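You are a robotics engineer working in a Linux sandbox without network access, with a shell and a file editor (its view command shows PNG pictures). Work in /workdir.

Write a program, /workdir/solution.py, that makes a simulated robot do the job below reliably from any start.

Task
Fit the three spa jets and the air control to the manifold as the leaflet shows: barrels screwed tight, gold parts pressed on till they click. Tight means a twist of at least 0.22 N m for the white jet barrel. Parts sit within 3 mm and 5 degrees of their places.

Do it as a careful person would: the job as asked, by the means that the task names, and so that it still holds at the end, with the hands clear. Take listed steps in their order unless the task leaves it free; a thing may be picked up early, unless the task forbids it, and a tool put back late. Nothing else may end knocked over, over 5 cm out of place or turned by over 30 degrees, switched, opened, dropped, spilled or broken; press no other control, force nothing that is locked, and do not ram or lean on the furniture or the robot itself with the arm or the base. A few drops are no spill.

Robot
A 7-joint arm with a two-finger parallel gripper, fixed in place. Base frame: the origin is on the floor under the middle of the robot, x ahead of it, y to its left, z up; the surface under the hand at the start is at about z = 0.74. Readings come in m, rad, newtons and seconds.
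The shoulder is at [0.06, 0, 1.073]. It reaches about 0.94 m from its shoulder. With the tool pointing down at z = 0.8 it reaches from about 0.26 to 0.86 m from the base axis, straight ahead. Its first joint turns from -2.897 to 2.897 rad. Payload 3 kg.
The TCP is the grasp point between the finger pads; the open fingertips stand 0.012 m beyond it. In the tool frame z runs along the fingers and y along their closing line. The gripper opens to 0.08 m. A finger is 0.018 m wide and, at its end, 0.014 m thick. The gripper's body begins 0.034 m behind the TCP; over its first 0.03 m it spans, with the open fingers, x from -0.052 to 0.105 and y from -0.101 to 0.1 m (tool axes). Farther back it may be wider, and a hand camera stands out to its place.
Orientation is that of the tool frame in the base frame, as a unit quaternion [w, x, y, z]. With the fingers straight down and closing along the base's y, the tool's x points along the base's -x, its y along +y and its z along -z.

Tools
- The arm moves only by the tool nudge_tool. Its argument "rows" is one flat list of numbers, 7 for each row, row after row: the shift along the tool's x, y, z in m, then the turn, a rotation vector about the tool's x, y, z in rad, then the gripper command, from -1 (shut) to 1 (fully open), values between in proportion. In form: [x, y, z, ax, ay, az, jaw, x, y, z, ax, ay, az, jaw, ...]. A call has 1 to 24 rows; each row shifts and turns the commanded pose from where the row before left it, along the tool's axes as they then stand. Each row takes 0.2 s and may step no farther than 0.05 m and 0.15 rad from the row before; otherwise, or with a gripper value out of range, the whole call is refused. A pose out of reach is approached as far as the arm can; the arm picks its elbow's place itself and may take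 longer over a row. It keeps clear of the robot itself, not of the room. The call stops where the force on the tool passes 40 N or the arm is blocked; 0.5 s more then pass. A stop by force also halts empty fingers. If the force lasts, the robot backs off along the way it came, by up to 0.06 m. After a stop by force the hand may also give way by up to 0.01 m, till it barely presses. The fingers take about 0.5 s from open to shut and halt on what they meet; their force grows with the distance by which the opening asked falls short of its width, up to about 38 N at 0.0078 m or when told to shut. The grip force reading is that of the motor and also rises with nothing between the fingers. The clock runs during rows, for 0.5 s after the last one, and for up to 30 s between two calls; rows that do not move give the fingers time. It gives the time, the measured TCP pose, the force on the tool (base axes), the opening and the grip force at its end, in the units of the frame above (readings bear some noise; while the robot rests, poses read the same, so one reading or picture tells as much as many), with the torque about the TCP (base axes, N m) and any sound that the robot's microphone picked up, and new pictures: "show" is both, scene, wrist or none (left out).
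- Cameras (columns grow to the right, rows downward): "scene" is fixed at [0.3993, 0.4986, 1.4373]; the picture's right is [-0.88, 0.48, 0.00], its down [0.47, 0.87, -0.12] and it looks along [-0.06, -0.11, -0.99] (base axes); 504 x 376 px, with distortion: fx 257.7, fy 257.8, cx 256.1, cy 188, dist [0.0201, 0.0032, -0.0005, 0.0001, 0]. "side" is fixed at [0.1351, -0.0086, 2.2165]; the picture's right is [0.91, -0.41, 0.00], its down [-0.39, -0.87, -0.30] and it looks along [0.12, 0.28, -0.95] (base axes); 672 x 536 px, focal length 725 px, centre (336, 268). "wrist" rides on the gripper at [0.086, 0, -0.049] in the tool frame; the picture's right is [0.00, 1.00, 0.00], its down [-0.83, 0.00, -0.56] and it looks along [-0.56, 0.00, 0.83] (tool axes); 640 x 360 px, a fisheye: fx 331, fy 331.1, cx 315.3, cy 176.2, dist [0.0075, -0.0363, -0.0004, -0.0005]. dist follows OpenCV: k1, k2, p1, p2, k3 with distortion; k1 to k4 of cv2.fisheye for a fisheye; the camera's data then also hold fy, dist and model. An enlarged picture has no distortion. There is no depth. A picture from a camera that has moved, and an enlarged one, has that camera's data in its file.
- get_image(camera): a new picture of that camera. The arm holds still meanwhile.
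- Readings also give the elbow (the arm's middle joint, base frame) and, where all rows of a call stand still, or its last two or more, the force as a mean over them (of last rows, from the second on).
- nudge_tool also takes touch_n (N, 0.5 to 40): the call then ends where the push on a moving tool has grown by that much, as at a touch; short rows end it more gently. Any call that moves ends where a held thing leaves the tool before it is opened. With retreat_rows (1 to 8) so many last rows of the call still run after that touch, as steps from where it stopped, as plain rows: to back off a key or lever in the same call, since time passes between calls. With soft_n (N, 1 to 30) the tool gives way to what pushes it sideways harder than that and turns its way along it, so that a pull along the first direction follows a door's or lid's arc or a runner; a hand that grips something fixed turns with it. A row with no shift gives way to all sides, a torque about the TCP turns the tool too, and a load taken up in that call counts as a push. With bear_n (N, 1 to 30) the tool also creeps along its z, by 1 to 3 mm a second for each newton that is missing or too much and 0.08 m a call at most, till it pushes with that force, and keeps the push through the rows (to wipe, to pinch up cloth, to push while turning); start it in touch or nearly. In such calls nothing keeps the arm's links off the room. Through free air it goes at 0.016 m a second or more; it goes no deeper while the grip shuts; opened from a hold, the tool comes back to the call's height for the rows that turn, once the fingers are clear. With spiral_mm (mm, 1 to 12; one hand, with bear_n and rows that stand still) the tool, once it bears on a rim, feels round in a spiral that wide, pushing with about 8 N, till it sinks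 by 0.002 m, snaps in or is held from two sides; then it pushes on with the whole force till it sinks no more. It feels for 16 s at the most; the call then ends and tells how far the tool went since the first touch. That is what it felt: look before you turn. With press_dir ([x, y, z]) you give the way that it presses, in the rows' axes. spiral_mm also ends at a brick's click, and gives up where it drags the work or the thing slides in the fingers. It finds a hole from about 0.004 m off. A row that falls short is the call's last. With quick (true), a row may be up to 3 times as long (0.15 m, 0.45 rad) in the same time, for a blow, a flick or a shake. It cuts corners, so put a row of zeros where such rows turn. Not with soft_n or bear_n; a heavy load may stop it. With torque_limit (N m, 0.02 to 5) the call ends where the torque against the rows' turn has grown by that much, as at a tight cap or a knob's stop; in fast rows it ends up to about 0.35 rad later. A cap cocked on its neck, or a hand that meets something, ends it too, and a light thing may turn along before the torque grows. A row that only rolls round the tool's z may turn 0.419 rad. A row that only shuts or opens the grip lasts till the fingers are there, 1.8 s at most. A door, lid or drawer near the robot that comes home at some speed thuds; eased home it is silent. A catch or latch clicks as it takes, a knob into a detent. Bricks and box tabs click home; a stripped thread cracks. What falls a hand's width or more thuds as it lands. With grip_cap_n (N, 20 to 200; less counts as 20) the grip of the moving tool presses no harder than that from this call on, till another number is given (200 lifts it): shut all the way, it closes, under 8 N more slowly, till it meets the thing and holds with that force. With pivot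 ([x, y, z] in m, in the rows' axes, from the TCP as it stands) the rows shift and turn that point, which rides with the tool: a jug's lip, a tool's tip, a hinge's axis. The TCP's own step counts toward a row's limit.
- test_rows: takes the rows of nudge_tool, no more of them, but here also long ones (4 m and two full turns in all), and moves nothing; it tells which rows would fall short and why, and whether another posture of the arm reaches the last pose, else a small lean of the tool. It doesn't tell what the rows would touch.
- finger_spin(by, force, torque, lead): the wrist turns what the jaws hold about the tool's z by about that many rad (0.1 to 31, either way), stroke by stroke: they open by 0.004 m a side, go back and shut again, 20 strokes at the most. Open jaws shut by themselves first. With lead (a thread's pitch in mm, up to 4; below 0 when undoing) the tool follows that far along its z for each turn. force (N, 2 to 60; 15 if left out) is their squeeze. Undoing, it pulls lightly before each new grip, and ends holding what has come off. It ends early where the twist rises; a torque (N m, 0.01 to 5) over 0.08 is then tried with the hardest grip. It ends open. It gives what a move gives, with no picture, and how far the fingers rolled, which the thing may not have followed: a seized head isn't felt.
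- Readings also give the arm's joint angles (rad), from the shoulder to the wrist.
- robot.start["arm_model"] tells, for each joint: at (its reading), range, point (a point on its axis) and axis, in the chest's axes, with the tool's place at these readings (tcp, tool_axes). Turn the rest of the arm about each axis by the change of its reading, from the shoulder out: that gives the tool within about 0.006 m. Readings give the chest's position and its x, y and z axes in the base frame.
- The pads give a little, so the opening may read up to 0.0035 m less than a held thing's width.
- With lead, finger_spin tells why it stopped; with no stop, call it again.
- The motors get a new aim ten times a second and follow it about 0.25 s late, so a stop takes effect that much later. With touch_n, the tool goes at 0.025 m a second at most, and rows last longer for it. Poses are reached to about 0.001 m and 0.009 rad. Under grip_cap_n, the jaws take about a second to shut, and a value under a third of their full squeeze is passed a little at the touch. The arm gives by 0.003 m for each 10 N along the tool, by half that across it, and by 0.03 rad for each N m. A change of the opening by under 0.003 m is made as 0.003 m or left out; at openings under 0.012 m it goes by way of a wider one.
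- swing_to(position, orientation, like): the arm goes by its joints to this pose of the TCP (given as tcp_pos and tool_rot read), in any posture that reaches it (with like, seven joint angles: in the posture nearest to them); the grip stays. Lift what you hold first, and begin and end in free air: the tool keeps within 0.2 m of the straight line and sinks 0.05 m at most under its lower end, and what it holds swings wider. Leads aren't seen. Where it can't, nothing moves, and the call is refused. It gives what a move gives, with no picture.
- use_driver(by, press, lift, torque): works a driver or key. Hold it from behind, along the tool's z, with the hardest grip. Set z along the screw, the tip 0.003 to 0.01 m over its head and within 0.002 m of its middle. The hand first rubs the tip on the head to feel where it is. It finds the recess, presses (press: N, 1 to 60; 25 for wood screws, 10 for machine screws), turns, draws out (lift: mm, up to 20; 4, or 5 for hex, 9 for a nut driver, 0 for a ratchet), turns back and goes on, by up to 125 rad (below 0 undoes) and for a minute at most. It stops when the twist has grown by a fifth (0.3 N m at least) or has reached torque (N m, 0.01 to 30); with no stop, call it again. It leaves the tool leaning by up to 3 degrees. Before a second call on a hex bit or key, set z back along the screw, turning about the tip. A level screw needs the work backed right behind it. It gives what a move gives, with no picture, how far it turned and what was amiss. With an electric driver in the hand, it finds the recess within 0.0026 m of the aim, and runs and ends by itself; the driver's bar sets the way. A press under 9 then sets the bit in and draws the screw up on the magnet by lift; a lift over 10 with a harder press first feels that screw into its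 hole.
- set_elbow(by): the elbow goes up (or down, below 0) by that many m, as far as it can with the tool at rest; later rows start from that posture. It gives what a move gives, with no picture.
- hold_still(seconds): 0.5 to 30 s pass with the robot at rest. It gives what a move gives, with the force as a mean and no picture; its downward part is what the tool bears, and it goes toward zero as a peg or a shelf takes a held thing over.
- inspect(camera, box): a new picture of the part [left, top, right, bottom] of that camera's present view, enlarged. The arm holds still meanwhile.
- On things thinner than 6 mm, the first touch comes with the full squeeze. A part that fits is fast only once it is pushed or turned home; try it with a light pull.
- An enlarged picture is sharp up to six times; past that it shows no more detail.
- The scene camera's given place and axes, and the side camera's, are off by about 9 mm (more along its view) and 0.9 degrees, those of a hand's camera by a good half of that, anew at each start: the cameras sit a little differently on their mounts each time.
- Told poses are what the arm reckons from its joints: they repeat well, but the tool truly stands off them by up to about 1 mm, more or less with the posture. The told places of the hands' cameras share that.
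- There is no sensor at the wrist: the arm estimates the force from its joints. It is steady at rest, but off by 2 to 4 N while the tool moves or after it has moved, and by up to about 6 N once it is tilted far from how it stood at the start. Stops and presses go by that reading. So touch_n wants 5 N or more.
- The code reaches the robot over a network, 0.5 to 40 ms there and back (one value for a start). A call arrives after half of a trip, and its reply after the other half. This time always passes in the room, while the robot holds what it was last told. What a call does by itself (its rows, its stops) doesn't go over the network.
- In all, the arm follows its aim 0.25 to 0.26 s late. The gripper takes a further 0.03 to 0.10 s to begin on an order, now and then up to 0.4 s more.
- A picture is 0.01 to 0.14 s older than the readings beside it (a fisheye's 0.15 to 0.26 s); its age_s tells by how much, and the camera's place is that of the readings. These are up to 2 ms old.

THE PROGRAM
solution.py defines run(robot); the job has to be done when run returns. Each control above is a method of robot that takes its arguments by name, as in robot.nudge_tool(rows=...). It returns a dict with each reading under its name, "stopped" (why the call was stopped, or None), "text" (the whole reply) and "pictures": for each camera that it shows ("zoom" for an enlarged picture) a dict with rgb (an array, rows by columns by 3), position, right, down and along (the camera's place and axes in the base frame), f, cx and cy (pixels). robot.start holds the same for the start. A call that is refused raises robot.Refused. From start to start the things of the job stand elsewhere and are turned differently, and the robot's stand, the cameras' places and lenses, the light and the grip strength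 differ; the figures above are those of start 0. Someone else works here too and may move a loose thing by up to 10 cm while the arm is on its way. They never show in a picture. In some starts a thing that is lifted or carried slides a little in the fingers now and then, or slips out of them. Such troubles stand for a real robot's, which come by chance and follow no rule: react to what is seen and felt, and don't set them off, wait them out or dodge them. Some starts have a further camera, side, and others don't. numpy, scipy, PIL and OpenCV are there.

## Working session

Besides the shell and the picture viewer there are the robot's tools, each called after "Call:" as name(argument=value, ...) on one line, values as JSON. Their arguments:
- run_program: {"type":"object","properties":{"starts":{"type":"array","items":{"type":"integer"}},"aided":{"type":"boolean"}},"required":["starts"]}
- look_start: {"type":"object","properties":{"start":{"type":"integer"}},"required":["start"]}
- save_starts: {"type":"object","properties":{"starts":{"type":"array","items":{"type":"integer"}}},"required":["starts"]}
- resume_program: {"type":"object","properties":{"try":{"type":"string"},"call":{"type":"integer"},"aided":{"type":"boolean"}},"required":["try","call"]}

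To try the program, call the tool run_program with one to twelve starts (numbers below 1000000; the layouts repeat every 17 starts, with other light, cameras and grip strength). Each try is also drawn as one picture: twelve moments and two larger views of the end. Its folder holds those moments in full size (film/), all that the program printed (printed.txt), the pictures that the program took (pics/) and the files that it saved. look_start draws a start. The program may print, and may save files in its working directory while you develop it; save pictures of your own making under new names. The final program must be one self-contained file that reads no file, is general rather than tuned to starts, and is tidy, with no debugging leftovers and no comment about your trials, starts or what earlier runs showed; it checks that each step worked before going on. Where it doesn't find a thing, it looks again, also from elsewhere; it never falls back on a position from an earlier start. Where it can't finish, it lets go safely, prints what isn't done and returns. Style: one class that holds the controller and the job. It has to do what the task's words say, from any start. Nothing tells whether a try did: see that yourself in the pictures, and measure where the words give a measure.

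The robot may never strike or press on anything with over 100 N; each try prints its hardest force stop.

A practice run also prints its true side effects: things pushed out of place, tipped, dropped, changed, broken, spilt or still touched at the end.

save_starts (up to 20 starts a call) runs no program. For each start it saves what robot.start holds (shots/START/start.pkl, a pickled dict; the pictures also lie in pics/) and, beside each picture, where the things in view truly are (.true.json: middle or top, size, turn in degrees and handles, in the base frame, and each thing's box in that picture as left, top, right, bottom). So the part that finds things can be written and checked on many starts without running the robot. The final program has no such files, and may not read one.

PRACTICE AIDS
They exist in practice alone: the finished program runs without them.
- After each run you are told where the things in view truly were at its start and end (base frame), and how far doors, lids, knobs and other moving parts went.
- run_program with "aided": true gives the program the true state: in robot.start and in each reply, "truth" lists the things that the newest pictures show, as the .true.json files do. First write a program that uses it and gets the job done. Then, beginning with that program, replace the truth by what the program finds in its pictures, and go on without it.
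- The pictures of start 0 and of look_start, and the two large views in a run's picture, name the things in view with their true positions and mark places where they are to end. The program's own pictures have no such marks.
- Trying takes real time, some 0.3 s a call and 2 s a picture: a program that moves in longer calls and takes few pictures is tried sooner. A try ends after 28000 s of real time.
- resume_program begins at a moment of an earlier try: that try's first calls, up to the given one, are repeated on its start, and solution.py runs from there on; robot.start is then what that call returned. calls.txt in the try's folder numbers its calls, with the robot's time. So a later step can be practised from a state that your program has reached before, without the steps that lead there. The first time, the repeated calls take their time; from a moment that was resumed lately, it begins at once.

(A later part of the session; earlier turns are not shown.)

```bash
cd /workdir; sed -n 520,1100p dev/sol.py | head -c 29000
```

```text
    def project(self, picture, points, mount=None):
        eye, axes = self.camera(picture, mount)
        rays = (points - eye) @ axes
        return picture.centre + picture.f * rays[..., :2] / np.maximum(rays[..., 2:], 1e-3)

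    def scale(self, picture, point):
        """Pixels per metre at this point."""
        eye, axes = self.camera(picture)
        return picture.f / ((point - eye) @ axes[:, 2])

    def in_view(self, picture, points, border=2):
        """Which points lie in the picture and clear of the fingers."""
        pixels = self.project(picture, points)
        inside = ((pixels > border) & (pixels < np.array(picture.rgb.shape[1::-1]) - border)).all(-1)
        return inside & ((picture.tcp is None) | (pixels[..., 1] < picture.centre[1] + VIEW_LIMIT * picture.f))

    @staticmethod
    def sample(image, pixels):
        pixels = pixels.astype(np.float32)
        return cv2.remap(image, pixels[..., 0], pixels[..., 1], cv2.INTER_LINEAR,
                         borderMode=cv2.BORDER_REPLICATE)

    @staticmethod
    def develop(shot, tcp=None):
        """A picture with its camera, its hues and its edge strengths by direction."""
        rgb = shot["rgb"].astype(np.float32)
        soft = cv2.GaussianBlur(np.sqrt(rgb + 8), (0, 0), 1.0)
        grain = max(0.06, 2 * np.median(np.linalg.norm(np.gradient(soft, axis=1), axis=2)))
        dy, dx = np.gradient(cv2.resize(soft, None, fx=0.5, fy=0.5, interpolation=cv2.INTER_AREA), axis=(0, 1))
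        full = np.sqrt((dx ** 2 + dy ** 2).sum(2)) + 1e-6
        ridges = [np.minimum(full / (4 * grain), 1)
                  * (np.linalg.norm(dx * np.cos(a) + dy * np.sin(a), axis=2) / full) ** 8
                  for a in np.arange(8) * np.pi / 8]
        red, green, blue = np.log(soft ** 2).transpose(2, 0, 1)
        axes = Rotation.from_matrix(np.array([shot["right"], shot["down"], shot["along"]]).T)
        return Record(rgb=rgb, soft=soft, grain=grain, ridges=np.array(ridges, np.float32),
                      hues=np.dstack([red - green, blue - green, green]), tcp=tcp,
                      eye=np.array(shot["position"]), axes=axes.as_matrix(), f=shot["f"],
                      centre=np.array([shot["cx"], shot["cy"]]))

    def shoot(self, point=None, half_size=None):
        """An enlarged wrist picture of what lies round a point, or of the whole view."""
        pixel, half = self.lens.centre - [0, 33], 240
        if point is not None:
            ray = self.unit((point - self.pose[:3]) @ self.rot @ self.lens.axes - self.mount[:3])
            pixel = self.lens.centre + self.lens.f * np.arccos(ray[2]) * self.unit(ray[:2])
            distance = np.linalg.norm((point - self.pose[:3]) @ self.rot @ self.lens.axes - self.mount[:3])
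            half = self.lens.f * np.arctan2(half_size, distance)
        pixel = np.clip(pixel, 8, np.array(self.lens.size) - 8)
        half = np.minimum(half, np.minimum(pixel, self.lens.size - pixel))
        reply = self.robot.inspect(camera="wrist", box=[int(v) for v in (*pixel - half, *pixel + half)])
        return self.develop(reply["pictures"]["zoom"], self.pose[:3].copy())

    def view_pose(self, point, yaw, pitch, rise, distance):
        """The pose from which the point shows so far above the camera's axis, at this distance."""
        axes = self.orient(yaw, pitch) @ self.lens.axes
        eye = point - distance * (axes @ [0, -np.sin(rise), np.cos(rise)])
        return np.r_[eye - axes @ self.mount[:3], yaw, pitch]

    def eye(self, pose):
        return pose[:3] + self.orient(*pose[3:]) @ self.lens.axes @ self.mount[:3]

    def screening(self, point, pose, blocks):
        """How much the blocks crowd the camera's sight of a point from this pose: 0 if not, 1 and more if they hide it."""
        blocks = blocks[~self.beneath(point, blocks)]
        line = point + np.linspace(0, 1, 70)[:, None] * (self.eye(pose) - point)
        level = (line[:, 2:] < blocks[:, 6]) & (line[:, 2:] > blocks[:, 7])
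        room = np.where(level, self.gaps(line, blocks), 1).min(initial=0.02)
        return 1 - room / 0.02 + 3 * (room <= 0)

    @staticmethod
    def cheapest(options, penalty):
        """Of options (cost, choice), the choice whose cost and penalty add up to the least."""
        best, least = None, np.inf
        for cost, choice in sorted(options, key=lambda option: option[0]):
            if cost >= least:
                break
            total = cost + penalty(choice)
            if total < least:
                best, least = choice, total
        return best

    def go_look(self, point, yaw, pitch=0.0, distance=0.2, like=UP, unlike=None):
        """Moves to a clear view of the point, with the hand turned and the camera placed about as asked."""
        options = []
        for turn, tilt, rise, more in product(np.arange(-6, 7) * np.pi / 6, (pitch, 0, 0.3, 0.6, -0.3),
                                              (0.38, 0.2, 0.0, -0.12), (0, 0.05)):
            pose = self.view_pose(point, yaw + turn, tilt, rise, distance + more)
            if self.handy(pose):
                sight = self.unit(self.eye(pose) - point)
                cost = np.arccos(sight @ like) + 0.6 * abs(turn) + 1.5 * abs(tilt - pitch) + 2 * more
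                if unlike is None or sight @ unlike < np.cos(0.45):
                    options.append((cost, pose))
        blocks = self.obstacles()

        def penalty(pose):
            roomy = self.clearance(pose, self.opening, blocks) > 0.025
            return 0.8 * self.screening(point, pose, blocks) if roomy else np.inf

        pose = self.cheapest(options, penalty)
        if pose is None:
            raise Setback("there is no view of the place")
        self.travel(pose)

    # ---------------------------------------------------------------- matching shapes to edges

    def outline(self, shape, eye):
        """Points and tangents of the edges that show to an eye given in the part's own frame."""
        r, z = shape.section.T
        dr, dz = (np.roll(shape.section, -1, 0) - shape.section).T
        away, bearing = np.hypot(*eye[:2]) + 1e-6, np.arctan2(eye[1], eye[0])
        turn = np.linspace(0, 2 * np.pi, 90, endpoint=False)
        facing = dz[:, None] * (away * np.cos(turn - bearing) - r[:, None]) > (dr * (eye[2] - z))[:, None]
        before = np.roll(facing, 1, 0)
        i, j = np.nonzero(np.where(shape.crease[:, None], facing | before, facing != before) & (r[:, None] > 0))
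        c, s = np.cos(turn[j]), np.sin(turn[j])
        points, tangents = [np.c_[r[i] * c, r[i] * s, z[i]]], [np.c_[-s, c, 0 * c]]
        for i in np.nonzero(dz > 0.5 * MM)[0]:
            grazing = (r[i] + dr[i] / dz[i] * (eye[2] - z[i])) / away
            if abs(grazing) < 1:
                count = int(np.hypot(dr[i], dz[i]) / MM) + 1
                share = (np.arange(count)[:, None] + 0.5) / count
                for sign in (-1, 1):
                    outward = self.level(bearing + sign * np.arccos(grazing))
                    side = dr[i] * outward + dz[i] * UP
                    points.append(r[i] * outward + z[i] * UP + share * side)
                    tangents.append(np.tile(self.unit(side), (count, 1)))
        points, tangents = np.vstack(points), np.vstack(tangents)
        march = points[:, None] + self.unit(eye - points)[:, None] * np.arange(0.5, 60, 0.6)[:, None] * MM
        shown = ~self.within(shape.solid, march).any(1)
        return points[shown], tangents[shown]

    def edges(self, picture, shape, foot, axis):
        """A part's expected edges: their offsets from its foot, their pixels and their normals."""
        frame = self.frame(axis)
        points, tangents = self.outline(shape, frame @ (self.camera(picture)[0] - foot))
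        points, tangents = points @ frame, tangents @ frame
        pixels = self.project(picture, foot + points)
        along = self.unit(self.project(picture, foot + points + 1e-4 * tangents) - pixels)
        return points, pixels, along[:, ::-1] * [1, -1]

    def snap(self, picture, pixels, normals, reach):
        """The way along each normal to the nearest clear edge, and how much to trust it."""
        steps = np.arange(-reach - 1.5, reach + 1.6, 0.5)
        strip = self.sample(picture.soft, pixels[:, None] + normals[:, None] * steps[:, None])
        slope = np.linalg.norm(strip[:, 2:] - strip[:, :-2], axis=-1)
        left, mid, right, steps = slope[:, :-2], slope[:, 1:-1], slope[:, 2:], steps[2:-2]
        peaks = np.where((mid >= left) & (mid > right), np.sqrt(mid) * np.exp(-(steps / reach) ** 2), 0)
        best = np.arange(len(pixels)), peaks.argmax(1)
        left, mid, right = left[best], mid[best], right[best]
        way = steps[best[1]] + 0.25 * np.clip((left - right) / np.minimum(left - 2 * mid + right, -1e-9), -2, 2)
        usable = (peaks[best] > 0) & (pixels.min(1) > 3) & (pixels.max(1) < len(picture.soft) - 4)
        return way, np.clip(mid / picture.grain - 1, 0, 1) * usable

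    @staticmethod
    def best_shift(picture, pixels, normals, reach):
        """The shift in pixels that lays these edges best onto the picture's, and its score."""
        reach, size = int(reach / 2) + 1, picture.ridges.shape[1]
        ridges = np.pad(picture.ridges, ((0, 0), (2 * reach,) * 2, (2 * reach,) * 2))
        bins = np.round(np.arctan2(normals[:, 1], normals[:, 0]) / np.pi * 8).astype(int) % 8
        total = np.zeros((2 * reach + 1,) * 2, np.float32)
        for (u, v), direction in zip(np.round((pixels - 0.5) / 2).astype(int) + reach, bins):
            if min(u, v) >= 0 and max(u, v) < size + 2 * reach:
                total += ridges[direction, v:v + 2 * reach + 1, u:u + 2 * reach + 1]
        row, column = np.unravel_index(total.argmax(), total.shape)
        return 2.0 * (np.array([column, row]) - reach), total.max() / len(pixels)

    def unhidden(self, picture, points):
        """Which points the manifold and its fitted parts don't hide from the camera."""
        toward = self.unit(self.camera(picture)[0] - points)
        march = points[:, None] + toward[:, None] * np.arange(2, 70, 2.5)[:, None] * MM
        return ~self.in_manifold(march.reshape(-1, 3)).reshape(len(points), -1).any(1)

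    def can_rest(self, thing):
        """Whether a loose part could lie as it seems to: neither sunk into something nor afloat."""
        skin, centre = self.skin(thing.shape, thing.foot, thing.axis), self.middle(thing)
        lowest, plate = skin[:, 2].min(), self.ports[0, 2]
        perched = self.beneath(centre, np.array(self.stack_blocks())).any()
        borne = perched or -0.004 < lowest - self.table < 0.03 or abs(lowest - plate) < 0.005
        return borne and self.in_manifold(skin).mean() < 0.1

    def refine(self, pictures, shape, foot, axis, slack, basis):
        """Moves a part onto the pictures' edges; slack is its play along and about the basis."""
        pivot = foot + axis * shape.height / 2
        spread = np.r_[slack, np.full(2 * len(pictures) - 2, 0.5 * MM)]
        scales = [self.scale(picture, pivot) for picture in pictures]

        def state(x):
            x = x * spread
            drifts = np.r_[0, 0, x[6:]].reshape(-1, 2) * np.array(scales)[:, None]
            return Rotation.from_rotvec(basis @ x[3:6]).as_matrix(), pivot + basis @ x[:3], drifts

        def misses(x):
            turn, centre, drifts = state(x)
            return np.concatenate([
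                ((self.project(picture, centre + points @ turn.T) + drift - goals) * normals).sum(1)
                / max(1.0, 0.3 * MM * scale)
                for picture, scale, drift, (points, goals, normals) in zip(pictures, scales, drifts, links)])

        x = np.zeros(len(spread))
        for reach in (1.4, 0.8, 0.5):
            turn, centre, drifts = state(x)
            now = centre + turn @ (foot - pivot)
            links, trust, shown = [], [], []
            for picture, scale, drift in zip(pictures, scales, drifts):
                points, pixels, normals = self.edges(picture, shape, now, turn @ axis)
                way, weight = self.snap(picture, pixels + drift, normals, max(2.0, reach * MM * scale))
                links.append(((points + now - centre) @ turn, pixels + drift + normals * way[:, None], normals))
                trust.append(weight)
                shown.append(self.unhidden(picture, now + points) if slack == LOOSE else np.ones(len(points)))
            shown = np.concatenate(shown)
            trust = np.concatenate(trust) * shown
            x = least_squares(lambda x: np.r_[x, 0.5 * trust * np.arcsinh(2 * misses(x))], x, max_nfev=6).x
        turn, centre, _ = state(x)
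        thing = Record(shape=shape, foot=centre + turn @ (foot - pivot), axis=turn @ axis,
                       support=np.mean(trust * (np.abs(misses(x)) < 1)) / max(shown.mean(), 0.75))
        thing.support *= slack != LOOSE or self.can_rest(thing)
        return thing

    def match(self, pictures, guesses, search, slack, basis=np.eye(3), keep=1):
        """The best supported part among guesses (shape, foot, axis, normal of its plane of drift)."""
        ranked = []
        for shape, foot, axis, normal in guesses:
            centre = foot + axis * shape.height / 2
            planes, offsets, total = [0.01 * normal], [0.0], 0.0
            for picture in pictures:
                eye, axes = self.camera(picture)
                _, pixels, normals = self.edges(picture, shape, foot, axis)
                shift, score = self.best_shift(picture, pixels, normals, search * self.scale(picture, centre))
                ray = axes @ np.r_[(self.project(picture, centre) + shift - picture.centre) / picture.f, 1]
                across = self.frame(self.unit(ray))[:2]
                planes, offsets, total = planes + list(across), offsets + list(across @ (eye - centre)), total + score
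            moved = np.linalg.lstsq(planes, offsets, rcond=None)[0]
            ranked.append((total - 30 * np.linalg.norm(planes @ moved - offsets), shape, foot + moved, axis))
        ranked.sort(key=lambda entry: -entry[0])
        fits = [self.refine(pictures, *entry[1:], slack, basis) for entry in ranked[:keep]]
        return max(fits, key=lambda fit: fit.support)

    # ---------------------------------------------------------------- finding things

    def ground(self, middle, half, cell, height):
        """A square grid of points at this height, rows along y."""
        ticks = np.arange(-half, half, cell)
        return np.stack(np.broadcast_arrays(middle[0] + ticks[None], middle[1] + ticks[:, None], height), -1)

    def best_place(self, grid, layers, headings, rate):
        """The place and heading that rate best; rate reads the layers by offsets along and ahead."""
        cell, size = grid[0, 1, 0] - grid[0, 0, 0], len(grid)
        pad = int(0.25 / cell)
        layers = [np.pad(layer, pad, mode="edge") for layer in layers]
        best = -np.inf, None, None
        for heading in headings:
            def read(layer, alongs, aheads, heading=heading):
                offsets = [along * self.level(heading) + ahead * self.level(heading + np.pi / 2)
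                           for along, ahead in product(alongs, aheads)]
                corners = np.round(np.array(offsets)[:, :2] / cell).astype(int) + pad
                return np.array([layers[layer][j:j + size, i:i + size] for i, j in corners])
            rating = rate(read)
            place = np.unravel_index(rating.argmax(), rating.shape)
            if rating[place] > best[0]:
                best = rating[place], grid[place].copy(), heading
        return best

    def spot_manifold(self, picture):
        """Looks for the white plate with four darker ports in a row; tells how well it matched."""
        grid = self.ground((0.2, 0.0), 0.8, 4 * MM, self.table + PLATE_HEIGHT + 0.006)
        pale = self.sample(picture.rgb.min(2), self.project(picture, grid)) * self.in_view(picture, grid) + 5
        layers = [np.log(cv2.GaussianBlur(pale, (0, 0), 1)),
                  cv2.erode(np.log(cv2.GaussianBlur(pale, (0, 0), 2)), np.ones((3, 3)))]
        row = (np.arange(4) - 1.5) * PORT_PITCH

        def rate(read):
            plate = read(0, (-0.15, -PORT_PITCH, 0, PORT_PITCH, 0.15), (-0.025, 0.025))
            white = plate.mean(0)
            ports = np.minimum(white - read(1, row, [0]).max(0), 0.6)
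            beside = white - np.maximum(read(0, row, [-0.065]).mean(0), read(0, row, [0.065]).mean(0))
            return ports + np.minimum(ports, beside) - 2 * (white - plate.min(0))

        rating, middle, heading = self.best_place(grid, layers, np.radians(np.arange(0, 180, 2)), rate)
        if rating > 0.15:
            middle[2] = self.table + PLATE_HEIGHT
            self.heading = self.azimuth(middle) + (heading - self.azimuth(middle)) % np.pi
            self.ports = middle + np.outer(row, self.level(self.heading))
        return rating

    def calibrate(self, pictures):
        """Solves for the camera's true mount and the ports' places from views of the ports."""
        shape, given, links = self.shapes["port"], self.mount.copy(), []
        sightings = [(n, port) for n, port in product(range(len(pictures)), range(4))
                     if self.in_view(pictures[n], self.ports[port] + 0.02 * UP, 40)]

        def state(x):
            drifts = x[15:].reshape(-1, 2) * [[picture.f / 0.2] for picture in pictures]
            return x[:6], np.c_[x[6:14].reshape(4, 2), np.full(4, x[14])], drifts

        def misses(x):
            mount, ports, drifts = state(x)
            return [((self.project(pictures[n], ports[port] + points, mount) + drifts[n] - goals) * normals).sum(1)
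                    for (n, port), (points, goals, normals) in zip(sightings, links)]

        x = np.r_[given, self.ports[:, :2].ravel(), self.ports[0, 2], np.zeros(2 * len(pictures))]
        for reach in (None, 5, 3, 2):
            drifts, links, trust = state(x)[2], [], []
            for n, port in sightings:
                picture, foot = pictures[n], self.ports[port]
                points, pixels, normals = self.edges(picture, shape, foot, UP)
                if reach is None:
                    shift = self.best_shift(picture, pixels, normals, 0.028 * self.scale(picture, foot))[0]
                    weight = np.full(len(pixels), 0.2)
                else:
                    way, weight = self.snap(picture, pixels + drifts[n], normals, reach)
                    shift = drifts[n] + normals * way[:, None]
                links.append((points, pixels + shift, normals))
                trust.append(weight)
            weights, sharp = 0.3 * np.concatenate(trust), 4.0 if reach is None else 0.7
            x = least_squares(lambda x: np.r_[(x[:6] - given) / 0.01, x[15:] / (0.3 * MM),
                                              weights * np.arcsinh(np.concatenate(misses(x)) / sharp)],
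                              x, x_scale=MM, max_nfev=10).x
            self.mount, self.ports, _ = state(x)
        self.table = self.ports[0, 2] - PLATE_HEIGHT
        row = self.ports[3] - self.ports[0]
        self.heading = self.wrap(np.arctan2(row[1], row[0]), self.heading)
        support = np.median([np.mean(weight * (np.abs(miss) < 1)) for weight, miss in zip(trust, misses(x))])
        spacing = np.linalg.norm(np.diff(self.ports, axis=0), axis=1)
        return support > 0.5 and np.ptp(spacing) < 2 * MM

    def hues_at(self, picture, alongs, aheads, height):
        points = np.array([[self.manifold_point(along, ahead, height) for along in alongs] for ahead in aheads])
        return self.sample(picture.hues, self.project(picture, points))[self.in_view(picture, points)]

    def learn_hues(self, picture):
        """Takes the hues of the bare table and of white from the manifold's surroundings."""
        beside = self.hues_at(picture, np.linspace(-0.25, 0.25, 50), (-0.11, -0.08, 0.08, 0.11), 0)
        plate = self.hues_at(picture, (-PORT_PITCH, 0, PORT_PITCH), np.linspace(-0.03, 0.03, 9), PLATE_HEIGHT)
        self.table_hue, self.white_hue = np.median(beside, 0), np.median(plate, 0)

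    def labels_behind(self, picture):
        """Whether the ports' labels face away from the robot, which puts AIR at the other end."""
        alongs = np.add.outer((np.arange(4) - 1.5) * PORT_PITCH, np.linspace(-0.012, 0.012, 13)).ravel()
        ahead, behind = (self.hues_at(picture, alongs, side * np.linspace(0.032, 0.04, 5), PLATE_HEIGHT)[:, 2]
                         for side in (1, -1))
        return behind.std() > 2 * ahead.std()

    def map_table(self, pictures):
        """Finds the table's outline and the foot of the leaflet; tells whether the leaflet showed."""
        grid = self.ground(self.manifold_point(0), 0.76, 4 * MM, self.table)
        bare = np.zeros(grid.shape[:2], np.float32)
        seen = np.zeros(grid.shape[:2], bool)
        for picture in pictures:
            hues = self.sample(cv2.GaussianBlur(picture.hues, (0, 0), 1), self.project(picture, grid))
            shown = self.in_view(picture, grid)
            bare[shown & (np.linalg.norm((hues - self.table_hue)[..., :2], axis=-1) < 0.085)] = 1
            seen |= shown
        solid = cv2.morphologyEx(bare.astype(np.uint8), cv2.MORPH_OPEN, np.ones((7, 7), np.uint8))
        _, labels, stats, _ = cv2.connectedComponentsWithStats(solid)
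        top = grid[labels == 1 + stats[1:, cv2.CC_STAT_AREA].argmax()]
        self.table_edge = cv2.convexHull(top[:, :2].astype(np.float32))
        front = np.linspace(-0.2, 0.2, 15)

        def rate(read):
            edge = read(0, front, (0.005, 0.015)).mean(0) + read(1, front, (-0.005, -0.03)).mean(0)
            ends = (read(0, (-LEAFLET_HALF - 0.008, LEAFLET_HALF + 0.008), (-0.008, -0.016)).mean(0)
                    + read(1, (-LEAFLET_HALF + 0.006, LEAFLET_HALF - 0.006), (-0.008, -0.016)).mean(0))
            return edge + 0.5 * ends - 2 + 0.5 * read(2, (-0.2, 0.2), (-0.12,)).min(0)

        inside = np.zeros(grid.shape[:2], np.float32)
        cv2.fillConvexPoly(inside, np.round((self.table_edge - grid[0, 0, :2]) / (4 * MM)).astype(np.int32), 1)
        layers = [cv2.GaussianBlur(layer, (0, 0), 0.8) for layer in (bare, seen * (1 - bare) * inside, inside)]
        rating, foot, heading = self.best_place(grid, layers, self.heading + np.radians(np.arange(-45, 46)), rate)
        if rating > 0.5:
            self.leaflet = foot, heading
        return rating > 0.5

    def inside_table(self, point):
        """How far inside the table's edge the point lies."""
        return cv2.pointPolygonTest(self.table_edge, (float(point[0]), float(point[1])), True)

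    def shade(self, grid, eye, blocks, margin):
        """The cells of a level grid that these blocks, grown by the margin, hide from the eye."""
        mask = np.zeros(grid.shape[:2], np.uint8)
        cell, height = grid[0, 1, 0] - grid[0, 0, 0], grid[0, 0, 2]
        for x, y, heading, length, width, rounding, top, bottom in blocks:
            corners = []
            for angle in (np.arange(12) + 0.5) * np.pi / 6:
                c, s = np.cos(angle), np.sin(angle)
                along, ahead = np.sign(c) * length + c * (rounding + margin), np.sign(s) * width + s * (rounding + margin)
                corner = [x, y, 0] + along * self.level(heading) + ahead * self.level(heading + np.pi / 2)
                for z in (bottom, min(top, eye[2] - 0.02)):
                    corners.append((eye + (corner - eye) * (eye[2] - height) / (eye[2] - z) - grid[0, 0])[:2] / cell)
            cv2.fillConvexPoly(mask, cv2.convexHull(np.round(corners).astype(np.int32)), 1)
        return mask > 0

    @staticmethod
    def disc(cells):
        return cv2.getStructuringElement(cv2.MORPH_ELLIPSE, (2 * int(cells) + 1,) * 2)

    def tints(self, hues):
        """Which of these hues are of which colour."""
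        red, blue, light = np.moveaxis(hues - self.white_hue, -1, 0)
        return {"blue": (blue > 0.25) & (red < -0.15), "red": (red > 0.55) & (blue > -0.3),
                "gold": (blue < -0.5) & (red < -0.45 * blue), "black": light < -0.9}

    def dark_loops(self, light, cell):
        """The middles of black bands as long as a gasket is wide, however it is tilted."""
        band = (cv2.morphologyEx(light, cv2.MORPH_BLACKHAT, self.disc(0.008 / cell)) > 0.25) & (light < -0.82)
        band = cv2.morphologyEx(band.astype(np.uint8), cv2.MORPH_OPEN, self.disc(1))
        middles = np.zeros_like(band)
        for contour in cv2.findContours(band, cv2.RETR_EXTERNAL, cv2.CHAIN_APPROX_NONE)[0]:
            middle, sides, _ = cv2.minAreaRect(contour)
            if 0.034 < max(sides) * cell < 0.066 and min(sides) * cell > 0.012:
                cv2.circle(middles, np.round(middle).astype(int), 5, 1, -1)
        return middles > 0

    def blobs(self, picture):
        """Patches of the parts' colours, seen from above, and the cells that were seen well."""
        eye, cell, plate = self.camera(picture)[0], 1.5 * MM, self.ports[0, 2]
        drop = eye[2] - self.table - 0.02
        grid = self.ground(eye, 1.1 * drop, cell, self.table + 0.02)
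        blur = max(0.5, 0.4 * cell * picture.f / drop)
        hues = self.sample(cv2.GaussianBlur(picture.hues, (0, 0), blur), self.project(picture, grid))
        red, blue, light = (hues - self.white_hue).transpose(2, 0, 1)

        def grown(mask, by):
            return cv2.dilate(mask.astype(np.uint8), self.disc(by / cell)) > 0

        on_table = np.zeros(grid.shape[:2], np.uint8)
        edge = eye[:2] + (self.table_edge - eye[:2]) * drop / (drop + 0.02)
        cv2.fillConvexPoly(on_table, np.round((edge - grid[0, 0, :2]) / cell).astype(np.int32), 1)
        shown = self.in_view(picture, grid)
        usable = (shown & (on_table > 0) & ~self.shade(grid, eye, self.leaflet_blocks(), 0.008)
                  & ~self.shade(grid, eye, self.stack_blocks(), 0.005))
        manifold = self.shade(grid, eye, self.manifold_blocks(), 0.005)
        clean = (*self.manifold_point(0, -0.006)[:2], self.heading, PLATE_HALF[0] - 0.008, 0.032, 0, plate, plate)
        on_plate = self.shade(grid, eye, [clean], 0)
        masks = self.tints(hues)
        brown = (red > 0.12) & (blue < -0.12) & ~masks["red"] & ~grown(masks["gold"], 0.004)
        turn = np.arange(16) * np.pi / 8
        ring = [np.sort([np.roll(light, np.round(radius / cell * np.array([np.sin(a), np.cos(a)])).astype(int), (0, 1))
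                         for a in turn], 0) for radius in (0.009, 0.019, 0.028)]
        darkness = np.minimum(ring[0][8], ring[2][8]) - ring[1][12]
        masks["black"] = grown((darkness > 0.3) & (ring[1][12] < -0.9), 0.006)
        if "gasket" in self.upset:
            masks["black"] |= self.dark_loops(light + np.maximum(np.maximum(red, blue), 0), cell)
        taken = grown(masks["blue"] | masks["red"] | masks["gold"] | brown, 0.007) | grown(masks["black"], 0.024)
        contrast = cv2.morphologyEx(light, cv2.MORPH_GRADIENT, self.disc(2))
        foreign = np.linalg.norm((hues - self.table_hue)[..., :2], axis=-1) > 0.075
        floor = (on_plate & bool(self.upset) | ~manifold) & ~grown(on_table == 0, 0.008)
        masks["pale"] = foreign & (contrast > 0.3) & ~taken & floor
        masks["brown"] = brown
        whole = ~grown(~shown, 0.003)
        steep = np.linalg.norm(grid[..., :2] - eye[:2], axis=-1) < 0.9 * drop
        found = []
        for colour, mask in masks.items():
            mask = cv2.morphologyEx((mask & usable).astype(np.uint8), cv2.MORPH_CLOSE, self.disc(4))
            for contour in cv2.findContours(mask, cv2.RETR_EXTERNAL, cv2.CHAIN_APPROX_NONE)[0]:
                (u, v), sides, angle = cv2.minAreaRect(contour)
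                place = int(round(v)), int(round(u))
                if (cv2.contourArea(contour) * cell ** 2 > 50e-6 and steep[place]
                        and whole[contour[:, 0, 1], contour[:, 0, 0]].all()):
                    found.append(Record(colour=colour, point=grid[place], length=max(sides) * cell,
                                        breadth=min(sides) * cell, on_plate=on_plate[place],
                                        heading=np.radians(angle + 90 * (sides[0] < sides[1]))))
        clear = ~grown(~(usable & (on_plate | ~manifold)), 0.02) & ~grown(~shown, 0.045) & steep
        return found, grid, clear

    def find_again(self, thing, picture):
        """A known part as it shows in a new picture, near its place and in the same attitude."""
        return self.match([picture], [(thing.shape, thing.foot, thing.axis, UP)], 0.006, UPRIGHT)

    def note_things(self, picture):
        """Brings the list of loose parts, and the gasket strip's place, up to date with a picture."""
        blobs, grid, clear = self.blobs(picture)
        eye, found = self.camera(picture)[0], []
        for blob in blobs:
            if blob.colour == "brown" and 0.2 < blob.length < 0.25 and blob.breadth < 0.085:
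                self.strip = eye + (blob.point - eye) * (eye[2] - self.table - STRIP_HEIGHT) / (eye[2] - blob.point[2]), blob.heading
        for blob in 
```

```bash
cd /workdir; sed -n 1090,1420p dev/sol.py
```

```text
        else:
            raise Unfinished("the manifold's ports couldn't be measured")
        self.learn_hues(pictures[0])
        self.map_table(pictures)
        if self.labels_behind(close_ups[1]):
            self.ports = self.ports[::-1]
        for picture in pictures:
            self.note_things(picture)

    # ---------------------------------------------------------------- looking for parts

    def missing(self):
        return [step for step in STEPS if step not in self.fitted]

    def candidates(self, kind):
        colour = self.shapes[kind].colour
        return [thing for thing in self.things
                if thing.shape.kind == kind or not thing.sure and thing.shape.colour == colour]

    def all_seen(self, kind):
        return len(self.candidates(kind)) >= sum(wanted == kind for wanted, _ in self.missing())

    def is_fitted(self, thing):
        """Whether what was seen is one of the parts already in place."""
        rise = (thing.shape.seat + thing.shape.height / 2) * UP
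        return any(np.linalg.norm(self.ports[port] + rise - self.middle(thing)) < 0.008
                   for kind, port in self.fitted if kind == thing.shape.kind)

    def forget(self, thing):
        self.things = [other for other in self.things if other is not thing]

    def plan_looks(self, kind):
        """The looks of a search, the nearest first; only a part that fell is likely to be under or on the manifold."""
        wide = [(self.look_over, self.manifold_point(along, ahead))
                for along, ahead in product((0.04, -0.22, 0.3, -0.48, 0.56), (0, 0.14, -0.12))]
        close = [(self.look_under, self.manifold_point(along, ahead))
                 for along, ahead in product((-0.1, 0, 0.1), (0.04, -0.04))]
        close += [(partial(self.look_on_stack, kind), place) for place in self.ports]
        return [look for looks in ([wide + close] if kind in self.upset else [wide, close])
                for look in sorted(looks, key=lambda look: np.linalg.norm((look[1] - self.focus)[:2]))]

    def search(self, kind):
        """Goes on looking till no such part is missed; where none at all shows, it starts over once."""
        for _ in range(2):
            if self.looks is None:
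                self.looks = self.plan_looks(kind)
            while self.looks and not self.all_seen(kind):
                look, place = self.looks.pop(0)
                with suppress(Setback):
                    look(place)
            if self.candidates(kind):
                return
            self.looks, self.phantoms = None, []
            self.upset.add(kind)
        raise Unfinished(f"no {kind} was found")

    def look_over(self, place):
        self.note_things(self.overview(place, self.heading))

    def look_under(self, place):
        """Looks at a place beside the pipe, in under the plate's edge."""
        ahead = self.level(self.heading + np.pi / 2)
        outward = ahead * np.sign((place - self.manifold_point(0)) @ ahead)
        self.go_look(place, self.heading, like=np.cos(0.55) * UP + np.sin(0.55) * outward)
        self.note_things(self.shoot())

    def look_on_stack(self, kind, place):
        """Looks for a loose part perched on the port at this place."""
        shape, port = self.shapes[kind], np.linalg.norm(self.ports - place, axis=1).argmin()
        centre = place + UP * (self.stack_top(port) + shape.height / 4)
        self.go_look(centre, self.heading)
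        thing = self.study(centre, [shape])[0]
        if thing.support > SEATED and not self.is_fitted(thing):
            self.things = [other for other in self.things
                           if np.linalg.norm(self.middle(other) - self.middle(thing)) > 0.02] + [thing]

    def find_astray(self, kind, port):
        """Looks for a part that slipped or didn't go home; tells whether it sits right on its port."""
        self.focus, self.astray, self.looks, self.phantoms = self.astray, None, None, []
        self.upset.add(kind)
        if np.linalg.norm((self.ports[port] - self.focus)[:2]) < 0.06 and self.shapes[kind].colour != "gold":
            seen = self.see_on_port(kind, port, -np.pi / 2, 0.07)
            if seen.support > SEATED and self.is_home(seen, port, self.play(kind)):
                return True
        over_plate = self.gaps(self.focus[None], np.array(self.manifold_blocks()[:1]))[0, 0] <= 0
        self.go_look(np.r_[self.focus[:2], self.table + PLATE_HEIGHT * over_plate], self.heading, distance=0.26)
        self.note_things(self.shoot())
        return False

    def attitudes(self, centre, shapes, leaning):
        """Guesses at how one of these parts lies round a point: at rest on a flat top, or leaning."""
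        for shape in shapes:
            tilts = np.arange(1, 11) * (0.15 if shape.kind == "gasket" else 0.29) if leaning else self.rest_tilts(shape)
            for tilt in tilts:
                for heading in np.arange(24 if 0.03 < tilt < 3.11 else 1) * np.pi / 12:
                    axis = np.cos(tilt) * UP + np.sin(tilt) * self.level(heading)
                    yield shape, centre - axis * shape.height / 2, axis, UP

    def study(self, centre, shapes, hints=()):
        """Works out from two views what lies round a point, and how; gives it and the last picture."""
        pictures = [self.shoot(centre, 0.055)]
        self.go_look(centre, self.pose[3], unlike=self.unit(self.eye(self.pose) - centre))
        pictures.append(self.shoot(centre, 0.055))
        fits = [self.refine(pictures, hint.shape, hint.foot, hint.axis, LOOSE, np.eye(3)) for hint in hints]
        for leaning in (False, True):
            fits.append(self.match(pictures, self.attitudes(centre, shapes, leaning), 0.025, LOOSE, keep=6))
            if fits[-1].support > 0.7:
                break
        thing = max(fits, key=lambda fit: fit.support)
        thing.sure = True
        if thing.shape.kind == "gasket" and thing.axis[2] < 0:
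            thing.foot, thing.axis = thing.foot + thing.axis * thing.shape.height, -thing.axis
        if thing.axis[2] > 0.997:
            thing.foot, thing.axis = self.middle(thing) - UP * thing.shape.height / 2, UP
        return thing, pictures[1]

    def examine(self, thing):
        """Looks at a thing from close by; gives it as it stands now, if it is there, and the picture of it."""
        colour, centre = thing.shape.colour, self.middle(thing)
        grasp = self.plan_grasp(thing, self.heading)
        self.go_look(centre, *((self.heading, 0.0) if grasp is None else grasp.pose[3:]))
        picture = self.shoot()
        self.note_things(picture)
        alike = [other for other in self.things
                 if other.shape.colour == colour and np.linalg.norm((self.middle(other) - centre)[:2]) < 0.04]
        if not alike:
            if thing.sure:
                self.focus, self.looks = centre, None
                self.look_over(centre)
            else:
                self.phantoms.append(centre)
            return None, picture
        found = min(alike, key=lambda other: np.linalg.norm(self.middle(other) - centre))
        if found is thing or not found.sure or found.shape.kind in self.upset:
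            kinds = {wanted for wanted, _ in self.missing() if self.shapes[wanted].colour == colour}
            seen, picture = self.study(self.middle(found), [self.shapes[name] for name in sorted(kinds)], [thing])
            self.forget(found)
            if seen.support < STUDIED or self.is_fitted(seen):
                self.phantoms.append(self.middle(found))
                return None, picture
            self.things.append(seen)
            found = seen
        return found, picture

    # ---------------------------------------------------------------- picking up and setting down

    def on_peg(self, thing):
        return (thing.shape.kind == "gasket" and self.strip is not None and thing.axis[2] > 0.96
                and np.linalg.norm((self.pegs() - thing.foot) / [0.03, 0.03, 0.007], axis=1).min() < 1)

    def pegs(self):
        """Where the gaskets' feet lie on the strip."""
        middle, heading = self.strip
        return np.r_[middle[:2], self.table + PEG_HEIGHT] + np.outer((-1, 0, 1), PEG_PITCH * self.level(heading))

    @staticmethod
    def upright_pitch(axis):
        """The pitch that stands a held part upright, given its axis in the tool's frame."""
        return np.arctan2(axis[0], -axis[2])

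    def floor_under(self, thing):
        """The height of the flat top that a thing lies on."""
        flats, centre = np.array(self.manifold_blocks() + self.strip_blocks()[:1]), self.middle(thing)
        under = (self.gaps(centre[None], flats)[0] < thing.shape.radius) & (flats[:, 6] < centre[2])
        return flats[under, 6].max(initial=self.table)

    def grasp_pose(self, thing, floor, yaw, pitch, hold):
        """The pose and the width at which the fingers take a thing: by its wall, squarely or anyhow."""
        shape, (_, across, along) = thing.shape, self.orient(yaw, pitch).T
        if hold == "wall":
            inward = self.unit(across - thing.axis * (across @ thing.axis))
            tip, width = thing.foot - WALL_OFFSET * inward - 0.003 * UP, WALL_WIDTH
        elif hold == "anyhow":
            skin = self.skin(shape, thing.foot, thing.axis)
            reach = skin @ across
            contacts = np.array([skin[np.abs(reach - end) < MM].mean(0) for end in (reach.min(), reach.max())])
            tip, width = contacts.mean(0) + along * (np.ptp(contacts @ along) / 2 + 0.004), np.ptp(reach)
        elif thing.axis[2] > 0.9:
            lean = np.linalg.norm(np.cross(along, thing.axis))
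            tip, width = thing.foot + thing.axis * (shape.grip - 0.012 + 0.009 * lean), shape.width
        else:
            depth = 0.008 if thing.axis[2] > -0.1 else 0.0045
            tip, width = thing.foot + thing.axis * shape.waist + depth * along, 2 * shape.radius
        return self.over(floor, np.r_[tip - 0.012 * along, yaw, pitch]), width

    def grasp_ways(self, thing, near):
        """The ways (yaw, pitch, hold) to take a thing: the proper ones, and those that only get it out of a corner."""
        round_about, slanted = near + np.arange(-36, 37) * np.pi / 18, np.arange(-0.58, 1.0, 0.08)
        yaws, pitches = round_about, slanted
        if thing.axis[2] > 0.995:
            pitches = (0, 0.12, -0.12, 0.25, -0.25, 0.38, -0.38, 0.5, -0.5, 0.62, 0.74, 0.86)
        elif thing.axis[2] > -0.995:
            yaws = np.arctan2(thing.axis[1], thing.axis[0]) + np.arange(-2, 3) * np.pi
        proper = list(product(yaws, pitches, ["square"]))
        if thing.shape.kind == "gasket" and not self.on_peg(thing) and thing.axis[2] > 0.6:
            proper += product(round_about, [0.0], ["wall"])
        return proper, product(round_about, slanted[1::2], ["anyhow"])

    def grasp_options(self, thing, near, ways):
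        """The grasps in these ways that the arm reaches, each with its cost."""
        top, floor = thing.foot[2] + self.underside(thing.shape, -thing.axis), self.floor_under(thing)
        on_peg = self.on_peg(thing)
        for yaw, pitch, hold in ways:
            pose, width = self.grasp_pose(thing, floor, yaw, pitch, hold)
            rot = self.orient(yaw, pitch)
            back = max((top + 0.03 - pose[2]) / np.cos(pitch), 0.02 + 0.04 * abs(np.sin(pitch)))
            above = pose - np.r_[back * rot[:, 2], 0, 0]
            if self.reachable(pose) and self.reachable(above):
                cost = 0.15 * abs(yaw - near) + 2 * abs(pitch)
                if hold == "anyhow":
                    cost += abs(np.sin(2 * np.arccos(np.clip(thing.axis @ rot[:, 1], -1, 1))))
                elif hold == "wall":
                    cost -= 3 + 4 * (thing.axis @ rot[:, 1] - np.hypot(*thing.axis[:2]))
                else:
                    needed = self.upright_pitch(thing.axis @ rot)
                    cost += 2.5 * min(abs(needed), 0.6) + 6 * abs(needed - np.clip(needed, *SETTING_PITCH))
                if on_peg:
                    cost += abs(np.cos(yaw - self.strip[1]))
                if not self.handy(pose):
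                    cost += 1 + 4 * abs(np.sin(yaw - self.azimuth(pose)) * pitch)
                for play in (0.016, 0.008):
                    opening = min(width + play, 0.021 if hold == "wall" else 0.08)
                    yield cost + 0.3 * (play < 0.01), Record(pose=pose, above=above, width=width, hold=hold, opening=opening)

    def plan_grasp(self, thing, near, without=(), room=0.0025):
        """The best grasp with this much room round the hand, its yaw near the given one if nothing speaks against it."""
        blocks = self.obstacles(without=[thing, *without])
        blocks[self.beneath(self.middle(thing), blocks), 6] -= 0.003
        columns = np.c_[blocks[:, :7], np.zeros(len(blocks))]

        def penalty(grasp):
            least = np.inf
            for pose, near_by in zip(np.linspace(grasp.pose, grasp.above, 4), (blocks, blocks, blocks, columns)):
                least = min(least, self.clearance(pose, grasp.opening, near_by))
                if least < room:
                    return np.inf
            return 100 * max(0.010 - least, 0) + 0.4 * self.screening(self.middle(thing), grasp.above, blocks)

        proper, makeshift = (self.grasp_options(thing, near, ways) for ways in self.grasp_ways(thing, near))
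        return self.cheapest(proper, penalty) or self.cheapest(makeshift, penalty)

    def troubles(self, place, within):
        """How often a part was tried near this place in this step."""
        return sum(np.linalg.norm((snag - place)[:2]) < within for snag in self.snags)

    def pick(self, kind, port):
        """Takes a part of this kind so that it can be held upright over the port."""
        def reluctance(thing):
            return (np.linalg.norm((self.middle(thing) - self.focus)[:2]) + 0.5 * (thing.shape.kind != kind)
                    + 0.3 * max(self.troubles(self.middle(thing), 0.02) - 1, 0))

        for _ in range(10):
            if len(self.snags) > 2 * ATTEMPTS:
                raise Unfinished(f"no {kind} could be taken")
            self.search(kind)
            thing, picture = self.examine(min(self.candidates(kind), key=reluctance))
            if thing is None or thing.shape.kind != kind:
                continue
            self.snags.append(self.middle(thing))
            grasp = self.plan_grasp(thing, self.pose[3])
            if grasp is None and self.make_room(thing):
                continue
            self.fetch(thing, picture, grasp or self.plan_grasp(thing, self.pose[3], room=-0.002))
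            if self.fitting_yaw(port) is not None:
                return
            self.set_down()
        raise Setback(f"no {kind} could be taken upright")

    def make_room(self, thing):
        """Stands a part that keeps the hand from this one farther off; tells whether there was such a part."""
        others = [other for other in self.things if other is not thing]
        grasp = self.plan_grasp(thing, self.heading, others) or self.plan_grasp(thing, self.heading, others, -0.002)
        for other in others if grasp else ():
            if min(self.clearance(pose, grasp.opening, np.array([self.block(other)]))
                   for pose in np.linspace(grasp.pose, grasp.above, 4)) < 0.0025:
                other, picture = self.examine(other)
                if other is not None:
                    self.fetch(other, picture, self.plan_grasp(other, self.pose[3]))
                    self.set_down(shunned=self.middle(thing))
                self.focus = self.middle(thing)
                return True
        return False

    def fetch(self, thing, picture, grasp):
        """Goes to just above a thing, makes sure of its place and takes it."""
        if grasp is None:
            raise Setback(f"the fingers have no room round the {thing.shape.kind}")
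        self.opening = grasp.opening
        self.travel(grasp.above)
        close = self.shoot(self.middle(thing), 0.045)
        seen = self.find_again(thing, close)
        if seen.support > 0.35 and np.linalg.norm(seen.foot - thing.foot) < 0.004:
            thing.foot = self.refine([close, picture], thing.shape, seen.foot, thing.axis, STANDING, np.eye(3)).foot
        elif self.screening(self.middle(thing), self.pose, self.obstacles(without=[thing])) < 1:
            raise Setback(f"the {thing.shape.kind} is no longer where it was")
        self.take(thing, grasp)

    def take(self, thing, grasp):
        """Goes down on a thing from just above it, shuts the fingers and frees it from where it lies."""
        shape, by_wall, anyhow = thing.shape, grasp.hold == "wall", grasp.hold == "anyhow"
        pose = self.grasp_pose(thing, self.floor_under(thing), *grasp.pose[3:], grasp.hold)[0]
        above = grasp.above + pose - grasp.pose
        self.move(above, pose, touch_n=12)
        short = np.linalg.norm(self.pose[:3] - pose[:3])
        if not (short < 0.014 if anyhow else short < 0.002 and self.move(pose, speed=0.02)):
            self.move(above, speed=0.05)
            self.bumps.append(pose)
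            raise Setback(f"the fingers met something on their way to the {shape.kind}")
        squashed = shape.kind == "gasket" and grasp.width > GASKET_SQUASHED
        makeshift = anyhow or by_wall and thing.axis[2] < 0.995
        self.set_opening(SQUASH_GRIP if squashed else WALL_GRIP if by_wall and thing.axis[2] > 0.95 else 0)
        least = (GASKET_SQUASHED if squashed else grasp.width) - 0.005
        if not (self.gripping() and (makeshift or least < self.width < grasp.width + 0.0015)):
            self.set_opening(grasp.opening)
            self.move(above, speed=0.05)
            self.upset.add(shape.kind)
            raise Setback(f"the fingers missed the {shape.kind}")
        self.forget(thing)
        centred = [1, anyhow, 1]
        self.held = Record(shape=shape, axis=self.unit(thing.axis @ self.rot * centred),
                           foot=(thing.foot - self.pose[:3]) @ self.rot * centred + [0, WALL_OFFSET * by_wall, 0],
                           width=max(grasp.width, self.width), by_wall=by_wall, awry=squashed or makeshift)
        if self.on_peg(thing):
            self.peel(thing, pose)
        elif self.middle(thing)[2] < self.ports[0, 2]:
            self.ease_out()
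        elif not self.move(self.raised(self.pose, 0.012), speed=0.02, touch_n=14) and self.pose[2] < pose[2] + 0.006:
            self.move(pose, speed=0.02)
            self.release()
            self.phantoms.append(self.middle(thing))
            raise Setback(f"what looked like a loose {shape.kind} is fast")
```

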